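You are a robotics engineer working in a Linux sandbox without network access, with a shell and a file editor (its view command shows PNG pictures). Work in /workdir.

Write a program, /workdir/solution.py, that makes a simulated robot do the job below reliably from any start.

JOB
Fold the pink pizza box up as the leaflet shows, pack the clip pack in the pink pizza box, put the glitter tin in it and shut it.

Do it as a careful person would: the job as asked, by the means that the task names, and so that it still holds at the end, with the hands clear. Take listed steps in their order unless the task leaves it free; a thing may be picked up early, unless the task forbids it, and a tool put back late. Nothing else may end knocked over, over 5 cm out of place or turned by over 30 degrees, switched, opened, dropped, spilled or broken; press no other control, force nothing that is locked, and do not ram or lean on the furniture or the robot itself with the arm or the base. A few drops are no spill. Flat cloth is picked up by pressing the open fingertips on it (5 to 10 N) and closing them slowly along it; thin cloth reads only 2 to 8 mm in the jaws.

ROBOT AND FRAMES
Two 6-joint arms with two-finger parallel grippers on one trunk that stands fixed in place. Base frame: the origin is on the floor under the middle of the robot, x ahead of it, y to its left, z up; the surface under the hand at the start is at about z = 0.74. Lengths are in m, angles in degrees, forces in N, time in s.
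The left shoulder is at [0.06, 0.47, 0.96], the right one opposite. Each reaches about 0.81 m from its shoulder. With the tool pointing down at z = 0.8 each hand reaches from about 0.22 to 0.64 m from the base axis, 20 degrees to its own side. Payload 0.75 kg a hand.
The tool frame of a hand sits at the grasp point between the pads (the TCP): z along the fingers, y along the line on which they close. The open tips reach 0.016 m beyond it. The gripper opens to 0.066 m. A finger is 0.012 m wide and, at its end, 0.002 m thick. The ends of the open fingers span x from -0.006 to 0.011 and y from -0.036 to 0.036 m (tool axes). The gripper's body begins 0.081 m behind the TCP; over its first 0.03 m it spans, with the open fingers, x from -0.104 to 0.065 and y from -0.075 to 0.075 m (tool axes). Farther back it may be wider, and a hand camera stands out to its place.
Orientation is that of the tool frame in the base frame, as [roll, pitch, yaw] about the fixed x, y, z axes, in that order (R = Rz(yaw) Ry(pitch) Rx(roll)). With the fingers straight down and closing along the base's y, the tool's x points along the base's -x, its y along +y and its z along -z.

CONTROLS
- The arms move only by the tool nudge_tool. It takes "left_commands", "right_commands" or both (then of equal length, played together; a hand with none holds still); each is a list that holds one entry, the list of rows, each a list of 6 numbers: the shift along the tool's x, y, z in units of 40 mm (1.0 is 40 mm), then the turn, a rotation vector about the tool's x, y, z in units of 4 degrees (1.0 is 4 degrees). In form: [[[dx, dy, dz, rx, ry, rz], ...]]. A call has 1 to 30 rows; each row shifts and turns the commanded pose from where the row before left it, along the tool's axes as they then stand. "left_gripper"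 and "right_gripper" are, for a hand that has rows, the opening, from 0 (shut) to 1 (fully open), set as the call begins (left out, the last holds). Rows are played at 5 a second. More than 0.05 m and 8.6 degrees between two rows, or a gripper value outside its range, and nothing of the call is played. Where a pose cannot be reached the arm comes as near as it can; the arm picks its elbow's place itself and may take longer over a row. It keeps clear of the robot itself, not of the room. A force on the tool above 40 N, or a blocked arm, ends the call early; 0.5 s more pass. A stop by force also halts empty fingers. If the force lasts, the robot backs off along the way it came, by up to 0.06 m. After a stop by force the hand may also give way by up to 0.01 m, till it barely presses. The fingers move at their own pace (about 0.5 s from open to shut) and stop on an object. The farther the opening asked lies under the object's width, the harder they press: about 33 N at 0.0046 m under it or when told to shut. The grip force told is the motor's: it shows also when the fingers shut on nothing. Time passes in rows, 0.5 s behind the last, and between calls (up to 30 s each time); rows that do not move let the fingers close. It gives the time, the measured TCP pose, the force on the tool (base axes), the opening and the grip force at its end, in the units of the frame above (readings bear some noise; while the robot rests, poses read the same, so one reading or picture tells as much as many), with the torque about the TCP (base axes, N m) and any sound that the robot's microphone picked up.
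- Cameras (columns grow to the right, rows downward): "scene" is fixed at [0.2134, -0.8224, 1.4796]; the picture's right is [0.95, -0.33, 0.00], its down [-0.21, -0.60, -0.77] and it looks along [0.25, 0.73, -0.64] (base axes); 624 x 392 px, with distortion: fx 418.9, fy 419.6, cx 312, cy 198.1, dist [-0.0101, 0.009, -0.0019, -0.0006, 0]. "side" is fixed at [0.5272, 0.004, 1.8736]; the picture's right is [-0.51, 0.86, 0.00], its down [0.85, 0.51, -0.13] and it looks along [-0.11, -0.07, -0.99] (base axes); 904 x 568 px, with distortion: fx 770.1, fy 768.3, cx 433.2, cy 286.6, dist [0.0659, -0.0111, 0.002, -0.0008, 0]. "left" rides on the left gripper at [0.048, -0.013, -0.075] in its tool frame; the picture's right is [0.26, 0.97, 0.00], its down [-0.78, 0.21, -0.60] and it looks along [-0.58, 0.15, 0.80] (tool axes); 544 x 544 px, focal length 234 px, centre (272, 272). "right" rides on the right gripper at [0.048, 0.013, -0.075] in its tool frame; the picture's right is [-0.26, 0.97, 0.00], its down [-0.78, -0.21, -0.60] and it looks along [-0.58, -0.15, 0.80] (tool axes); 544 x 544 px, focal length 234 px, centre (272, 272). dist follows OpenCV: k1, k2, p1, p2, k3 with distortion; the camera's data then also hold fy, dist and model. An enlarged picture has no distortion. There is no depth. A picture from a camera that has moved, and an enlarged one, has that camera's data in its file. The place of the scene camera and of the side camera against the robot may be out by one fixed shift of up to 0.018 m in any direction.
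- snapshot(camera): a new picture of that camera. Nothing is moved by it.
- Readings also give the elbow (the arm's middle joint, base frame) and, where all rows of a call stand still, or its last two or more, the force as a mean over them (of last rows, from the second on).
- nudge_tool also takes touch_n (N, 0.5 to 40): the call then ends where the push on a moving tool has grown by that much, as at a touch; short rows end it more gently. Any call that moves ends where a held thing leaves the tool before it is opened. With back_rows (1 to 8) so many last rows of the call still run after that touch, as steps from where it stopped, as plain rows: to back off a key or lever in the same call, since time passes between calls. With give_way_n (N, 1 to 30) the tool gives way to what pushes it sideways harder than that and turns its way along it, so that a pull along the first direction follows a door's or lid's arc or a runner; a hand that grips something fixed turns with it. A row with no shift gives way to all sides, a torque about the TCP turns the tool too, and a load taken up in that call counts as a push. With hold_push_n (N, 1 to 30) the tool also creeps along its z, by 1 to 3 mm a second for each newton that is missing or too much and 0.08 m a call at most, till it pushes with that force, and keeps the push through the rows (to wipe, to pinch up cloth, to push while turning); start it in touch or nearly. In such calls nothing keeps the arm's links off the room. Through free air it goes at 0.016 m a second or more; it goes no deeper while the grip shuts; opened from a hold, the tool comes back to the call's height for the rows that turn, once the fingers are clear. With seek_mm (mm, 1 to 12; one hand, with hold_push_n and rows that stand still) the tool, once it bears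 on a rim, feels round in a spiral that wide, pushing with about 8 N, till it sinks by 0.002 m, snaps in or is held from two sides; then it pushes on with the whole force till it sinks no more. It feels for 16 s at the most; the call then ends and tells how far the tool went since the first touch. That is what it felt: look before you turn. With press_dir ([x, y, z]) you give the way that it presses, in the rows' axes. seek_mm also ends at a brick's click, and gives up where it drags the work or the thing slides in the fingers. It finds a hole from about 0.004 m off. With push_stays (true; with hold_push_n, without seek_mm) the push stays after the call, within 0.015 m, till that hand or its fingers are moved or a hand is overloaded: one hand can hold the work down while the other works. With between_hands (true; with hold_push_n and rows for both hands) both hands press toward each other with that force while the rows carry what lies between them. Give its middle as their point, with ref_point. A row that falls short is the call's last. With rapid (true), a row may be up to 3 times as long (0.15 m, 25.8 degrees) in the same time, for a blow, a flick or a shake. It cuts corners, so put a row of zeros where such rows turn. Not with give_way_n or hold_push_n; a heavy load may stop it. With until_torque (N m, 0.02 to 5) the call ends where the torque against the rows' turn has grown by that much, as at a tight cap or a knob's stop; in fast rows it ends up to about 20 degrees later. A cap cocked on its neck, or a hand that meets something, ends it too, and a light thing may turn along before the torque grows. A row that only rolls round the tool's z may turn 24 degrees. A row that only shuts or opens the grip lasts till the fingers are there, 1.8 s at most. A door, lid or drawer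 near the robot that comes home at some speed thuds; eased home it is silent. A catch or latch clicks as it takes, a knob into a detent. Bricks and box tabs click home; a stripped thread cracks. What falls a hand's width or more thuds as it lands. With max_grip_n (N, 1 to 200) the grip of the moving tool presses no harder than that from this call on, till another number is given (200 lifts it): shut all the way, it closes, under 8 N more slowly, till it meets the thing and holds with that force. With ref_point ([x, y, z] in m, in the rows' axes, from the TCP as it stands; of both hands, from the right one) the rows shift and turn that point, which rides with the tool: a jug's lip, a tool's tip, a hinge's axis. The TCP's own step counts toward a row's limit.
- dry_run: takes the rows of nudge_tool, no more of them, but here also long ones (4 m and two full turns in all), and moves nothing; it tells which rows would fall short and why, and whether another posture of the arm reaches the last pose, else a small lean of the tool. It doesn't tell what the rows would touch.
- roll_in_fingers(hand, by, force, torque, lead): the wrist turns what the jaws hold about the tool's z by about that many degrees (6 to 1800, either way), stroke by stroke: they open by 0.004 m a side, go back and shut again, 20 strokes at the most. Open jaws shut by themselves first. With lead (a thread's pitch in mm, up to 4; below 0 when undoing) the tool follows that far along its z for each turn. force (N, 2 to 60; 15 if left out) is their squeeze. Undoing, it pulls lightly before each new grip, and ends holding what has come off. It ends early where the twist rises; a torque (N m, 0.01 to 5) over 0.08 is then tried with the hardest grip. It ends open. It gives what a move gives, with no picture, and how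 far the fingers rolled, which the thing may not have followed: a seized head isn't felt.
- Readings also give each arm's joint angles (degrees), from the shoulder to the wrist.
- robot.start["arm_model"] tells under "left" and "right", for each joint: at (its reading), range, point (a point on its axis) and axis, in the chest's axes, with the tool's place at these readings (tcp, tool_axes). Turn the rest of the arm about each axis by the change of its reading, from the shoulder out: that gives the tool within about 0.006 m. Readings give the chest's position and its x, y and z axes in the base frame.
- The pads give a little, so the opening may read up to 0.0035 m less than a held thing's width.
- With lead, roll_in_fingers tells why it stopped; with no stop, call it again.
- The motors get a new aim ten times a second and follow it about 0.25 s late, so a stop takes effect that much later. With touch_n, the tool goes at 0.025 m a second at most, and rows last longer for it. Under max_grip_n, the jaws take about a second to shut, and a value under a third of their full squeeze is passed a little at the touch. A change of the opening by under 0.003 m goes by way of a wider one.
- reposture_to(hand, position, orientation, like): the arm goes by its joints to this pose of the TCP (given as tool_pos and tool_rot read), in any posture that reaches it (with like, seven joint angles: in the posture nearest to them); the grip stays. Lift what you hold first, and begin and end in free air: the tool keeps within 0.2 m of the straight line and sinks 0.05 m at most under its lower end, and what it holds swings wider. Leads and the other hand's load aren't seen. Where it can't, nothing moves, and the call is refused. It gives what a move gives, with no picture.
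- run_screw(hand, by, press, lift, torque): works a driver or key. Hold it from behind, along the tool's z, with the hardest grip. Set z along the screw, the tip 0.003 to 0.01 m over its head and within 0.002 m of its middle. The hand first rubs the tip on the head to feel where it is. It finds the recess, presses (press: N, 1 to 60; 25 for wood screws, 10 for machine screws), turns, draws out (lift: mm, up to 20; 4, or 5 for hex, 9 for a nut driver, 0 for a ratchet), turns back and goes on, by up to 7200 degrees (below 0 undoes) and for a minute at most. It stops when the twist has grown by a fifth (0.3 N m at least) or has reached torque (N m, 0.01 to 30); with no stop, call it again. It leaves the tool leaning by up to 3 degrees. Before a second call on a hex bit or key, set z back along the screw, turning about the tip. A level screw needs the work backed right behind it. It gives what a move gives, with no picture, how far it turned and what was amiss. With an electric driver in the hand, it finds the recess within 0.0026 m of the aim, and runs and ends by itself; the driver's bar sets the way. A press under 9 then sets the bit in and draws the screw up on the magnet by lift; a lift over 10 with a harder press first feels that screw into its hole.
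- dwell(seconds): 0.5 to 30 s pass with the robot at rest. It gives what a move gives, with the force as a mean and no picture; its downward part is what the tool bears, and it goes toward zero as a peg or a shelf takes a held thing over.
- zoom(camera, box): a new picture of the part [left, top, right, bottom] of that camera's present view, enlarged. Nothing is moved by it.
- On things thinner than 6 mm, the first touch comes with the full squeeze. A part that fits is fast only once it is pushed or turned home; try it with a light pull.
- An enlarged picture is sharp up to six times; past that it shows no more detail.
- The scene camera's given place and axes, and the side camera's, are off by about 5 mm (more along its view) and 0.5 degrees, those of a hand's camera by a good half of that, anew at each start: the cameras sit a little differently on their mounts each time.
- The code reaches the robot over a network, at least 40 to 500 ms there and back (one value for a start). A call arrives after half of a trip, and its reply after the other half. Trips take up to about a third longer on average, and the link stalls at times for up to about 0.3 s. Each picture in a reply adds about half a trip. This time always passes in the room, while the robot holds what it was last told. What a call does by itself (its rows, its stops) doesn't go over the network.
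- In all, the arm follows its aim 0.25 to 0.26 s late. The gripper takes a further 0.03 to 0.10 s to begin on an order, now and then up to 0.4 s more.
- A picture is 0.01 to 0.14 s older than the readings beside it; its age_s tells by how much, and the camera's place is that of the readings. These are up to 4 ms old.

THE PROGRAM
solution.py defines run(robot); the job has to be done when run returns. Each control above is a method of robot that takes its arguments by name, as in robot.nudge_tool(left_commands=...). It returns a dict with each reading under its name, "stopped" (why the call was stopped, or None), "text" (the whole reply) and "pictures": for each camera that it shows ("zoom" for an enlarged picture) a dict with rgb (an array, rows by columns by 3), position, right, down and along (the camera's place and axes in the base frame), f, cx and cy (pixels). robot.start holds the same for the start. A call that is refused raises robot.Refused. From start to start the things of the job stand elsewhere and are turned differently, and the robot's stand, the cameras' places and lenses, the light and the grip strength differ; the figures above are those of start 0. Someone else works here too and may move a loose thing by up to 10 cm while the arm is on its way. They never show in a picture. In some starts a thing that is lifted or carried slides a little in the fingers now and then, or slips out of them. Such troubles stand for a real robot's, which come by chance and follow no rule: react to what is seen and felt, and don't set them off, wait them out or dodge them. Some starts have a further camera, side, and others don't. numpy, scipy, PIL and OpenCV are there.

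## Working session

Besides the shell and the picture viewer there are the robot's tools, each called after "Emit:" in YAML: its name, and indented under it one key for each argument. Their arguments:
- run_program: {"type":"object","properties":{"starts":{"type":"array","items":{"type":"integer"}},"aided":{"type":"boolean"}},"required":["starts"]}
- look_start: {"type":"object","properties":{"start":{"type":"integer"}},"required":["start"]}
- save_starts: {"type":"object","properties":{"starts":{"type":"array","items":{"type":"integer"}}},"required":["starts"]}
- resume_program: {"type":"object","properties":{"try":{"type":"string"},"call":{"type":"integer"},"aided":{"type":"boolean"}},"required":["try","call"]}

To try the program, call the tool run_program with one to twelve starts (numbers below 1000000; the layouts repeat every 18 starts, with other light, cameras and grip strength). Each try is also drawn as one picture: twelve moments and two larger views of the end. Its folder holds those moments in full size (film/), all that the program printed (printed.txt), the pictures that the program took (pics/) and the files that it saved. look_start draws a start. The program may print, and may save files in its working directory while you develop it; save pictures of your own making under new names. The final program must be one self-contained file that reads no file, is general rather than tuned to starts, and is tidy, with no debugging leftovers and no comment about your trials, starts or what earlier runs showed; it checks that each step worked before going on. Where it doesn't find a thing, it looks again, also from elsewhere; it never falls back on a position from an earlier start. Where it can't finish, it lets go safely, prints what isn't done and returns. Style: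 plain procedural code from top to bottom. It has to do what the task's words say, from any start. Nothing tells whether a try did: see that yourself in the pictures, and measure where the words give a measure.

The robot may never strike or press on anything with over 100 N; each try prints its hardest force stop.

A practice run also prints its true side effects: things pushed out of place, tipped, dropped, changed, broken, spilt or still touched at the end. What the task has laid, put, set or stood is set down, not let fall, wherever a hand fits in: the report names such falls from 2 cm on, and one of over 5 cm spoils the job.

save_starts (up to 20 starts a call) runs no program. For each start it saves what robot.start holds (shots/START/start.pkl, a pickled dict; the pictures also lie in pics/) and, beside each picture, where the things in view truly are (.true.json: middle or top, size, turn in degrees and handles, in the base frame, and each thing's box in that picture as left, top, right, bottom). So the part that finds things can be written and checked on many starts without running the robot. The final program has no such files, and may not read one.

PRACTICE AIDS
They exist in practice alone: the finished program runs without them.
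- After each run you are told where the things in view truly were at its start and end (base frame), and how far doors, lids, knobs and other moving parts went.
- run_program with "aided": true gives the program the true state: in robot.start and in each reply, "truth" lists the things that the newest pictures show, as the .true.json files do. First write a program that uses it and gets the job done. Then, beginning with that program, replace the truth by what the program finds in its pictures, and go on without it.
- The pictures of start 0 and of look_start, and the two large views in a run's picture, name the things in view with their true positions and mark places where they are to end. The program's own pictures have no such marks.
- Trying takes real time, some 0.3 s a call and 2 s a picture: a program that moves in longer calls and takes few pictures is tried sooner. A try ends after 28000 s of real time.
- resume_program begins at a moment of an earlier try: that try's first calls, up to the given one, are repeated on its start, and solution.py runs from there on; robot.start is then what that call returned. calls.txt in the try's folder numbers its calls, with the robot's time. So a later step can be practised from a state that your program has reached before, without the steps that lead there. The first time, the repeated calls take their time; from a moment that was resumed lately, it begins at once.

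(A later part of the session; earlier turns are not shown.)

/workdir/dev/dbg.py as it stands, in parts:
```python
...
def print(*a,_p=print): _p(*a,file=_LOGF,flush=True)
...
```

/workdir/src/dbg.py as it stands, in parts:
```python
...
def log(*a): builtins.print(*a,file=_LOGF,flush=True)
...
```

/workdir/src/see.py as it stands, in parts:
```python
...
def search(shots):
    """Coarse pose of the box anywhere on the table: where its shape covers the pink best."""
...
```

View /workdir/runs/047_start242/film.png

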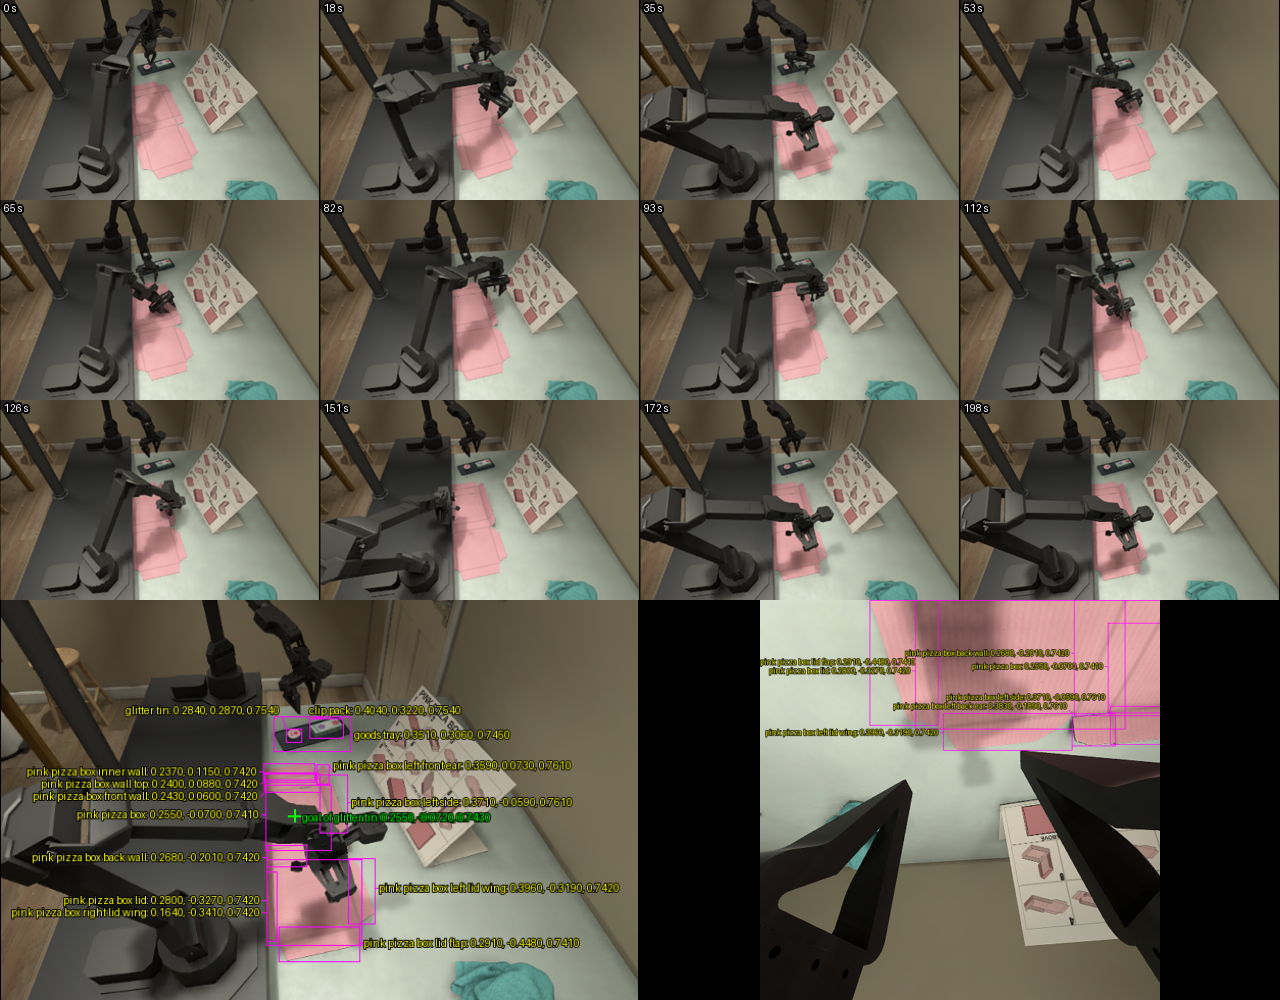

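```bash
cd /workdir && python3 - <<'E'
import glob,re
for f in sorted(glob.glob('runs/04[1-7]*/log.txt')):
    L=open(f).read().split('CP side_walls')[0].split('\n'); out=[]; x0=None; last={}
    for l in L:
        m=re.search(r' B(-?\d+),(-?\d+),(-?\d+)',l)
        if m: B=m.groups(); x0=x0 or B
        if l.startswith('SEEN'):
            for k,v in re.findall(r' (far|near)=(-?\d+)',l)[:1]: out.append(k[0]+v)
        if l.startswith('NOTE') and 'reach' in l: out.append('R')
        if l.startswith('CUT') and 'force' in l: out.append('F')
        if l.startswith('TIGHT') and 'stroke' in l: out.append('e'+l.split()[-1])
        if l.startswith('hold_wall'):
            w=float(re.search(r' w([\d.]+)',l).group(1))
            if w<20 and not out[-1].startswith('['): out.append('[w%.1f x%s]'%(w,B[0]))
    if x0 and (int(x0[0])<305 or 'R' in out or int(x0[0])>430): print(f[5:17],','.join(x0),' '.join(out))
E
```

```text
041_start201 468,-133,-3 n15 n30 n76 F n87 [w1.9 x495] f15 f31 F f70 f83 f86
041_start205 302,-176,9 f15 f32 f72 e0.39 f84 [w1.9 x283] n13 n28 n39 n75 F n88
041_start206 281,-72,11 f14 f29 f37 e0.88 f72 [w1.9 x255] f71 f83 f86 [w1.9 x357] n14 n27 n41 n74 n86
041_start214 259,-38,-1 f13 f25 f38 e1.00 f70 [w1.6 x242] f69 f82 F f83 f86 [w1.7 x355] n13 n26 F n40 n72 n83 F F n92
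041_start216 438,-91,24 n12 n30 e0.44 n43 e0.09 F n43 e0.08 n76 [w1.7 x454] n75 F F n86 [w2.1 x412] f13 f28 f36 f70 f82 f88
041_start217 287,-104,-12 f13 f29 f68 [w2.0 x281] f68 f73 f84 f87 [w1.8 x342] n14 n27 n45 n75 F n89
042_start223 302,-176,9 f12 f28 f47 f74 f83 [w2.2 x289] n13 n29 n46 F n76 F n88 f83
042_start224 280,-71,11 f15 f31 f68 [w2.4 x268] f67 f81 f86 [w2.0 x360] n14 n28 n42 n73 F F n87 f87
043_start232 259,-37,-1 f14 f29 f47 e1.00 f71 [w2.2 x253] f71 f83 f85 [w2.0 x353] n13 n25 n37 n72 n81 F n92 f86
043_start234 439,-92,24 F n8 n24 n43 e0.02 n74 [w2.0 x452] n73 F F n86 [w1.8 x410] f14 f28 f45 f74 f84 f86 f85
043_start235 287,-104,-12 f14 f28 f48 f71 [w1.9 x286] f71 f83 f86 [w1.7 x358] n14 n28 n46 n69 n82 F n90 f87
043_start237 468,-133,-3 n9 n25 n43 F n77 F n87 [w1.8 x510] f14 f30 f70 f83 f85 f85
043_start241 302,-176,9 f13 f28 f41 f73 [w1.6 x285] f74 f83 f86 [w1.7 x349] n14 n29 n46 n75 F F n87 f86
043_start242 281,-72,11 f14 f31 f41 f73 [w2.0 x269] f73 f82 f86 [w2.0 x351] n13 n26 n37 n71 n86 f87
045_start304 259,-39,-1 f13 f29 e1.00 f44 e1.00 f71 [w2.0 x251] f71 f84 f88 [w2.0 x354] n13 n28 n39 n73 F n83 F n86 f89
045_start306 438,-91,24 n17 n32 n74 [w2.1 x448] n73 n84 F n92 [w1.9 x414] f16 f31 f37 f74 f84 f88 f87
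045_start307 287,-104,-12 f14 f28 f47 f72 [w2.0 x280] f72 f84 f87 [w1.6 x357] n13 n27 n38 n72 F n86 f88
045_start309 468,-134,-3 n14 n30 n72 F n87 [w2.0 x492] f16 f30 f71 f84 f87 f87
047_start232 259,-38,-1 f13 f29 f32 e1.00 f67 [w3.0 x247] f67 f81 f85 [w2.2 x352] n13 n26 n41 n71 F n85 f85
047_start234 439,-92,24 n17 n32 e0.50 n73 [w1.8 x449] n71 F F n86 [w1.8 x409] f12 f25 f42 f73 f83 f86 f86
047_start235 287,-104,-12 f13 f28 f44 f69 [w2.3 x273] f68 f81 f86 [w1.8 x362] n14 n27 n45 n75 F n87 f87
047_start237 468,-133,-3 n15 n30 n73 F F n84 [w1.7 x502] f15 f31 f71 f82 f86 f85
047_start241 302,-177,9 f14 f29 f71 f82 [w1.9 x289] n14 n28 n43 n76 F n87 f81 f81 [w1.7 x431] f82 f85 f85
047_start242 281,-72,11 f15 f30 f47 e0.08 R f41 e0.16 F F f41 e0.15 R f53 [w8.2 x255] f49
```

```bash
cd /workdir && python3 - <<'E'
import glob,re
for f in sorted(glob.glob('runs/047*/log.txt')):
    s=open(f).read()
    if 'CP back_ears' not in s: continue
    L=s.split('CP back_ears')[1].split('CP wings_and_flap')[0].split('\n'); out=[]
    for l in L:
        if 'SEEN' in l:
            p=l.split(); a,b=map(int,p[3].split('/'))
            out.append(('UN' if p[0][0]=='U' else '')+('%d%%'%(100*a/b) if a<.85*b else '')+','.join(x.replace('back','b').replace('=','') for x in p[6:-1]))
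        if l.startswith('NOTE'): out.append('N:'+l[10:50])
        if l.startswith('CUT'): out.append('F' if 'force' in l else 'C')
        if l.startswith('TIGHT'): out.append(l)
        if l.startswith('raise_back') and out[-1]!='RB': out.append('RB')
    print(f[14:17],' '.join(o for o in out if o))
E
awk '/CP back_ears/,/CP back_wall/' runs/047_start239/log.txt | cut -c1-150;  awk '/CP back_ears/,/CP back_wall/' runs/047_start235/log.txt | cut -c1-150
```

```text
232 RB b20(20),lid3(2) b21(21) F b-1(0),nw14(16)~3 F b-1(0),nw22(24) C b-1(0),nw38(38) b-0(0),nw79(79) b-0(0),nw89(89) b-0(0) UNb-1(0),fw16(1)~4 b-1,fw1(1) UNb-2(0),fw12(1)~4 b-1,fw2(1) b-2(0),fw16(1)~4 C C b-1(0),fw27(24) b-1(0),fw41(39) b-0(0),fw84(83) b-1(0),fw91(91) UN21%b2 b-0(0) 82%b-2,flap17(17)~3 81%b-2,flap35(34) UN34%b20~3,flap35(72)~7 b-2(0),flap71(72) 82%fw90(91) nw88(89) RB b24,lid3(3)
233 RB b21,lid2(1) b21(21) UNb-1(0),nw-0(0)~5 b-1(0),nw-0(0) UNb-1(-0),nw-0(0)~5 b-1(0),nw-0(0) UNb-1(0),nw-1(0)~5 b-1(0),nw-0(0) UNb-1(-0),nw1(7)~5 b-1(0),nw6(7) F b-1(0),nw27(29) F b-1(0),nw79(79) b-1(0),nw90(90) b-1(0) UNb-1(0),fw18(0)~4 b-1,fw1(0) b-1(0),fw23(20)~3 b0(0),fw35(33) b-0(0),fw79(78) b-0(0),fw89(89) b-1(0),fw95(95) b-1 UNb-0,flap5(18)~4 b-1,flap14(18)~3 b-1,flap38(36) b-1,flap74(72) fw93(95) nw88(89) RB b24,lid3(2)
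234 RB b19,lid1(-0) 83%b20(21) b-1(-0),nw15(17)~3 b-1(-0),nw37(38) b-1(-0),nw84(84) b-1(-0),nw93(93) b-1(0) F UNb-2(-0),fw18(0)~5 b-0,fw0(0) UNb-1(-0),fw5(3)~4 b-1,fw3(3) b-0(-0),fw19(18)~3 b-0(-0),fw31(29)~3 C C b-1(0),fw64(63) b-1(0),fw88(89) b-0 b-1,flap17(17)~3 b-1,flap37(36) b-1,flap74(73) 81%fw87(89) nw91(93) RB b23,lid2(1)
235 RB b19,lid-2(-2) b19(20) b2(0),nw17(16)~3 b1(0),nw36(34) b1(0),nw81(80) b1(0),nw91(91) b1(1) b0(0),fw11(7)~4 b1(1),fw31(29) b2(1),fw79(78) b1(1),fw93(93) b2 b1,flap18(16)~3 C b1,flap36(33) b1,flap71(68) fw92(93) nw89(90) RB b23,lid-1(-2)
236 RB b20,lid2(0) b20(21) F b-1(0),nw15(17)~3 b-1(0),nw33(34) F UN78%b-1(0),nw107(81)~7 b-1(0),nw80(81) F b-1(0),nw90(90) b-1(0) b-1(0),fw20(20)~3 b-1(0),fw35(33) b-0(0),fw83(83) C C b-1(0),fw90(90) b-1(-0),fw94(94) b-1 UNb-1,flap10(17)~4 b-1,flap14(17)~3 b-1,flap33(32) UN32%b20~3,flap36(72)~8 b-1,flap72(72) fw92(94) nw88(89) RB b24,lid3(2)
237 RB b19,lid1(-0) b20(20) b-0(0),nw16(17)~3 b-0(0),nw35(35) F UN74%b-0(0),nw107(80)~7 b-0(0),nw79(80) b0(1),nw91(91) b0(1) b-1(0),fw17(15)~3 b-1(0),fw31(29) b-0(0),fw68(68) b-0(0),fw87(87) F b-0(0),fw91(92) b-0 b-1,flap18(16)~3 C b-1,flap35(34) UN32%b22~3,flap36(72)~8 b-1,flap72(72) fw90(91) nw90(91) RB b24,lid1(1)
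238 RB b19,lid-2(-2) b20 b1,nw17(17)~3 b1(0),nw36(35) b1(0),nw84(84) F UN78%b2(1),nw108(94)~7 b1(1),nw91(94) b1(2) b0(0),fw22(20)~3 C b0(0),fw34(31) b1(0),fw80(79) b-0(0),fw92(92) b1 b1,flap16(18)~3 C b1,flap38(35) UN31%b21~3,flap42(74)~8 b1,flap74(74) fw91(92) nw92(93) RB b24,lid-1(-2)
239 RB b18,lid-2(-2) b19(19) UNb2(0),nw4(0)~5 b2(0),nw-2(0) UNb2(0),nw1(0)~5 b2(0),nw-2(0) UNb1(0),nw3(0)~5 b2(0),nw-1(0) b1(0),nw13(14)~3 C b1(1),nw29(30) b1(1),nw72(72) UN80%b1(1),nw110(87)~7 b1(1),nw85(87) b1(1),nw93(94) b0(1) UNb-0(0),fw10(8)~4 b1,fw8(8) C b1(0),fw30(28) C b1(1),fw72(72) b1(1),fw90(90) b1 UNb2,flap9(17)~4 b1,flap16(17) C b1,flap33(32) b2,flap69(68) fw90(90) nw92(93) RB b23,lid-1(-2)
240 RB b19(19),lid-2(-2) b20(20) b2(0),nw17(16)~3 b2(0),nw35(35) b2(0),nw78(79) F b2(1),nw90(90) b2(1) F b1(0),fw20(18)~3 b1(0),fw33(31) b0(0),fw45(44) b1(0),fw84(84) b1(0),fw91(92) b2 b2,flap17(17)~3 b1,flap38(36) b2,flap64(62) fw91(92) nw88(90) RB b24,lid-2(-2)
241 RB b19,lid-2(-2) b20 b2,nw17(17)~3 C b2(0),nw34(34) UN77%b1(1),nw107(80)~7 b2(1),nw78(80) b1(1),nw90(90) b1(1) b0(0),fw20(19)~3 C b1(0),fw35(33) b1(0),fw79(79) b1(0),fw89(89) b1 b2,flap13(16)~3 C b1,flap37(34) b1,flap71(69) fw88(89) nw89(90) RB b23,lid-2(-2)
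243 RB b19,lid-1(-2) b19(20) b1,nw17(17)~3 C b1(0),nw34(32) b1(1),nw83(82) UN77%b1(1),nw108(92)~7 b1(1),nw90(92) b0(1) F UNb-1(0),fw13(1)~5 b1,fw-0(1) UNb-1(0),fw10(12)~4 b1,fw11(12) b-1(0),fw20(15)~4 b-1(0),fw30(27) b-0(0),fw42(39) b-0(0),fw82(82) C b-0(1),fw91(92) UN66%b2 b1(1) b1,flap14(16)~3 C C b0,flap34(32) b0,flap74(72) fw91(92) nw90(92) RB b23,lid-1(-2)
CP back_ears 282 t365
hold_wall n283 t367 l -22,104,27 e0,-2,-3 F1,-1,-1 w8.7  B388,-96,1
hold_wall n284 t368 l 1,101,27 e-0,-2,-3 F6,-7,5 w8.7  B388,-96,1
SEEN n286 r 216/217 P392,-96,1 d4,-0  0.1s
raise_back n288 t373 l -1,118,26 e-1,-0,-2 F3,-3,-2 w8.7 lid=-2 B385,-81,1 z46 tilt25
raise_back n289 t376 r -1,-353,71 e-1,-1,-2 F3,-1,-2 w0.0  B385,-80,1 z46 tilt25
raise_back n290 t378 l 0,105,28 e-0,1,-2 F-3,6,1 w8.7 flap=1 lid=10 B389,-93,2 z4 tilt2
raise_back n291 t378 l 1,105,28 e0,1,-2 F-2,4,11 w8.7  B389,-93,2 z3 tilt2
raise_back n292 t383 r 2,-120,73 e2,-4,-2 F-0,-1,-1 w0.0 back=79 fbe=89 lid=5 B389,-93,2 z2 tilt1
raise_back n293 t385 r 1,-104,72 e1,-5,-2 F0,-4,-1 w0.0 back=90 fbe=90 lid=9 nbe=90 B389,-93,2
raise_back n294 t389 r -2,-290,266 e-2,0,-1 F-2,1,-1 w0.0 back=18 fbe=85 lid=-2 nbe=88 top=82 B389,-93,2
open_jaws n296 t392 r -82,-241,175 e-1,-0,-3 F1,1,-2 w66.2  B389,-93,2
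SEEN n297 r 192/197 P393,-93,1 d4,-0 back=18 lid=-2(-2) 0.3s
CP back_wall 297 t392
CP back_ears 309 t399
hold_wall n310 t401 l -27,105,28 e2,-0,-2 F5,-5,-2 w8.4  B391,-98,0
hold_wall n311 t402 l -3,102,27 e1,-0,-3 F2,-3,0 w8.4  B390,-98,0
SEEN n313 r 234/239 P388,-96,-0 d-1,1  0.1s
raise_back n315 t408 l -4,117,26 e-0,0,-3 F3,-2,-1 w8.4 back=-3 lid=-2 B388,-84,0 z47 tilt26
raise_back n316 t410 r -2,-353,69 e-2,-1,-4 F2,-1,-2 w0.3  B388,-84,0 z47 tilt26
raise_back n317 t412 l -2,104,28 e1,1,-2 F-3,5,0 w8.4 flap=2 lid=10 B391,-96,0 z3 tilt1
raise_back n318 t413 l -2,104,28 e1,1,-2 F1,-2,15 w8.4  B391,-96,0 z2 tilt1
raise_back n319 t418 r 2,-121,75 e2,-6,0 F-1,-2,-0 w0.3 back=79 fbe=89 lid=5 nbe=89 B391,-96,0 z2 tilt1
raise_back n320 t419 r 2,-103,73 e2,-4,-2 F-2,-6,0 w0.3 back=90 fbe=90 lid=13 nbe=90 B391,-96,0
raise_back n321 t423 r -0,-290,266 e-0,0,-0 F-2,0,-2 w0.3 back=19 fbe=86 lid=-2 nbe=87 B391,-96,0
open_jaws n323 t426 r -81,-244,175 e-0,-2,-3 F1,1,-0 w65.7  B391,-96,0
SEEN n324 r 229/238 P390,-94,0 d-1,2 back=19 lid=-2(-2) 0.4s
CP back_wall 324 t426
```

```bash
cd /workdir && python3 - <<'E'
import glob,re
for r in ('042','043','045','047'):
    o=[]; e=[]; t=0
    for f in sorted(glob.glob('runs/%s*/log.txt'%r)):
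        s=open(f).read()
        if 'CP wings_and_flap' not in s: continue
        w=s.split('CP back_ears')[1].split('CP wings_and_flap')[0]
        o.append('%s:%d'%(f[14:17],len(re.findall(r'\nbear[^\n]*\n(?:CUT[^\n]*\n)?first_stroke',w)))); t+=w.count('TIGHT')
        e.append(re.findall(r'\n[a-z][^\n]* back=(\d+)',s)[-1]+'/'+re.findall(r'\n[a-z][^\n]* lid=(-?\d+)',s)[-1])
    print(r,'first strokes',' '.join(o),'tight',t); print('   end back/lid',' '.join(e))
E
awk '/CP front_wall/,/CP inner_wall/' runs/047_start232/log.txt | cut -c1-125 | sed 's/ t[0-9]* / /'
```

```text
042 first strokes 220:3 221:3 222:4 223:5 224:3 225:4 226:3 227:3 228:3 229:6 230:6 231:3 tight 0
   end back/lid 90/91 90/91 91/91 89/93 91/91 91/91 90/91 39/18 90/91 89/93 91/91 90/91
043 first strokes 232:3 233:10 234:3 235:3 236:3 237:3 238:3 239:5 240:3 241:3 242:3 243:4 tight 0
   end back/lid 90/91 91/91 89/92 90/91 90/91 91/91 91/91 91/91 88/94 91/91 90/91 91/91
045 first strokes 300:3 301:3 302:4 303:4 304:3 305:3 306:3 307:9 308:3 309:3 310:4 311:3 tight 0
   end back/lid 88/93 91/91 90/91 91/91 90/91 90/91 91/91 90/91 24/-2 89/91 91/91 90/91
047 first strokes 232:5 233:7 234:5 235:3 236:3 237:3 238:3 239:6 240:3 241:3 243:4 tight 0
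   end back/lid 91/91 90/91 91/91 91/91 90/91 91/91 91/91 89/93 88/94 89/93 90/91
CP front_wall 236 t299
hold_wall n237 r 107,67,31 e2,-0,-1 F-4,-3,5 w2.0  B336,-107,1
hold_wall n238 r 104,-31,31 e3,-0,-1 F-3,-4,19 w2.2 ffe=84 B336,-106,1
release n239 r 99,-32,20 e-2,-1,-12 F3,2,-2 w65.6 far=85 B336,-106,1
release n240 r 100,-51,58 e-1,-2,-4 F3,1,-2 w65.6  B336,-106,1
rise n241 r 101,-51,104 e0,-1,-6 F-0,-1,-3 w65.6  B336,-106,1
stand_on n243 r 1,-45,8 e1,-0,2 F-0,-1,1 w65.6  B336,-106,1
stand_on n244 r -1,-47,4 e-1,-2,-2 F2,1,8 w65.5 front=35 B336,-106,1
stand_on n245 r -1,-47,4 e-1,-2,-3 F1,1,21 w65.5  B336,-106,1
SEEN n247 l 209/216 P340,-103,1 d5,2 front=34(35) top=2(1)~5 inner=2(1)~5 0.3s
roll_front n249 l -1,229,39 e-1,3,-2 F-2,2,1 w50.1  B336,-107,1
roll_front n250 l 0,108,65 e0,2,-4 F-2,7,5 w49.8 far=83 ffe=103 front=92 inner=12 nfe=106 top=18 B336,-107,1
roll_front n251 l 0,99,58 e0,-1,-2 F-2,5,6 w50.2 top=36 B336,-107,1
roll_front n252 l 1,98,56 e1,-1,1 F-0,1,7 w50.9 top=46 B336,-107,1
roll_front n253 l -0,97,54 e-0,-2,1 F1,-2,9 w29.2 ffe=96 inner=10 nfe=97 top=52 B336,-107,1
roll_front n254 l -0,97,37 e-0,-3,1 F-1,3,16 w29.5 far=91 ffe=93 front=88 inner=15 near=91 nfe=94 top=97 B336,-107,1
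roll_front n255 l -0,92,37 e-0,-3,1 F-2,3,7 w40.0  B336,-107,1
roll_front n256 l -1,90,28 e-1,-4,0 F-0,2,6 w34.1 ffe=92 inner=37 nfe=92 B336,-107,1
CUT n257 row 2 (left hand): the held thing left the tool; the commanded pose is now
CUT n258 row 1 (left hand): the held thing left the tool; the commanded pose is now
roll_front n258 r -2,-48,4 e0,0,0 F-1,-1,6 w65.7 far=90 ffe=90 inner=46 near=90 nfe=90 top=96 B336,-107,1
CUT n259 row 1 (left hand): the held thing left the tool; the commanded pose is now
roll_front n259 r -1,-49,4 e0,0,0 F0,0,1 w65.4  B337,-107,0
roll_front n260 r -1,-49,4 e0,-3,-3 F4,4,16 w65.8  B337,-107,0
roll_front n260 l -2,91,25 e-0,-0,0 F-2,1,-1 w29.3  B337,-107,0
seat_tabs n261 l -1,96,22 e-1,-2,11 F-7,10,16 w19.9 inner=62 B337,-107,0
seat_tabs n262 l -1,96,22 e-1,-2,9 F-3,2,10 w18.9 inner=64 B337,-107,0
seat_tabs n263 l -0,95,21 e-0,-4,9 F-6,11,16 w21.0 inner=66 top=94 B337,-107,0
seat_tabs n264 l -0,96,20 e-0,-1,7 F-2,1,8 w18.0 inner=72 top=90 B337,-107,0
seat_tabs n265 l -0,95,18 e-0,-4,7 F-6,9,12 w20.1 front=90 inner=78 nfe=91 top=85 B337,-107,0
seat_tabs n266 l 0,97,17 e0,-1,3 F1,-3,3 w16.7 far=89 front=89 inner=86 near=89 nfe=90 top=81 B337,-107,0
seat_tabs n267 l 0,96,15 e0,-3,4 F-3,7,8 w18.4 ffe=91 front=90 inner=90 nfe=91 top=76 B337,-107,0
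seat_tabs n268 l 1,98,14 e1,-1,-0 F3,-7,0 w13.7 ffe=90 front=89 inner=105 nfe=90 top=69 B337,-107,0
seat_tabs n269 l -1,102,12 e-1,1,1 F-6,10,7 w10.7 front=90 inner=110 B336,-106,1
seat_tabs n270 l -3,101,11 e-3,-2,-3 F2,-10,-2 w14.2 inner=108 top=71 B334,-104,1
seat_tabs n271 l -2,104,9 e-2,3,-2 F-8,16,5 w11.6 inner=106 top=74 B335,-104,0
seat_tabs n272 l -1,104,6 e-1,1,-5 F2,-5,-1 w9.4 inner=104 top=76 B335,-104,0
rise n273 r -3,-46,107 e-2,-0,-3 F1,-0,-2 w65.6  B335,-104,0
press_tabs n274 l -1,105,6 e-1,3,-6 F2,-5,4 w9.5  B335,-103,1
TIGHT right press_tabs 27 room 4 ease 1.00
SEEN n276 r 79/87 P337,-104,1 d3,-2 top=81(77) inner=98(103) 0.1s
press_tabs n278 r 80,103,54 e-3,-1,-4 F-3,-2,2 w0.1  B334,-103,1
press_tabs n279 r 79,100,41 e-5,-4,-17 F-4,-3,16 w0.1 inner=102 top=78 B335,-103,1
press_tabs n280 r 84,104,72 e0,0,-1 F4,3,-1 w0.1  B335,-103,1
press_tabs n281 r 84,101,57 e1,-1,-1 F-5,-2,1 w0.1  B335,-103,1
press_tabs n282 r 82,97,42 e-1,-5,-16 F2,1,17 w0.1  B335,-102,1
press_tabs n283 r 84,100,70 e0,-2,-3 F5,3,-2 w0.1  B335,-102,1
press_tabs n284 r 84,106,56 e0,-0,-2 F-3,-4,1 w0.1  B335,-102,1
press_tabs n285 r 82,101,43 e-1,-5,-15 F-1,0,21 w0.1 inner=101 top=80 B335,-102,1
press_tabs n286 r 84,104,70 e0,-2,-4 F4,4,-1 w0.1  B335,-102,1
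press_tabs n287 r 83,101,55 e-1,-3,-3 F-4,-2,1 w0.1  B335,-102,1
press_tabs n288 r 81,98,42 e-2,-6,-16 F-3,-1,22 w0.1  B335,-102,1
press_tabs n289 r 83,102,72 e-0,-2,-1 F4,3,-2 w0.1  B336,-102,1
press_tabs n290 r 87,30,108 e3,-2,-2 F4,2,-2 w0.1  B336,-102,1
release n291 l 5,108,9 e2,5,-3 F-0,1,-1 w66.1 inner=100 B339,-124,1
release n292 l -10,102,40 e1,2,-4 F2,-5,-2 w66.1  B339,-124,1
rise n293 l -9,102,105 e1,2,-5 F0,-0,-2 w66.1  B339,-124,1
rise n294 r 85,30,119 e1,-3,-3 F0,-0,-2 w0.1  B339,-124,1
rise n296 l -10,103,111 e1,3,-7 F1,-0,-2 w66.1  B339,-124,1
SEEN n298 l 176/177 P343,-121,2 d5,3 front=90(90) top=81(79)~8 inner=98(100)~8 0.8s
!! Setback at the inner wall and its tabs: the tabs have not clicked home.
!!   run > inner_wall > require
SEEN n302 l 177/180 P344,-122,2 d5,2 front=89(90) top=81(79)~8 inner=98(100)~8 0.4s
hold_wall n304 l -1,103,30 e-1,-0,0 F0,-1,1 w49.9  B339,-124,1
hold_wall n305 l -1,103,29 e-1,-0,-1 F1,-2,5 w8.3  B339,-123,1
NOTE n306  heard: click, click
hold_wall n306 l -1,121,29 e-0,1,-1 F3,-6,-1 w8.3  B336,-105,0
hold_wall n307 l -0,105,29 e-0,2,-1 F2,-3,1 w8.3  B336,-105,0
release n308 l -0,104,29 e-0,1,-1 F2,-1,-1 w30.0  B336,-105,0
release n309 l 0,104,64 e0,1,-1 F0,-0,-2 w30.0  B336,-105,0
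rise n310 l 0,104,106 e0,1,-4 F0,-1,-2 w30.0  B336,-105,0
rise n312 l 1,103,114 e1,0,-4 F0,-0,-2 w30.0  B336,-105,0
open_jaws n314 l -43,142,170 e-0,2,-8 F1,-2,-1 w65.6  B336,-105,0
SEEN n315 l 199/201 P340,-102,0 d4,2 front=89(90) top=81(80)~8 inner=98(99)~8 0.4s
CP inner_wall 315 t400
```

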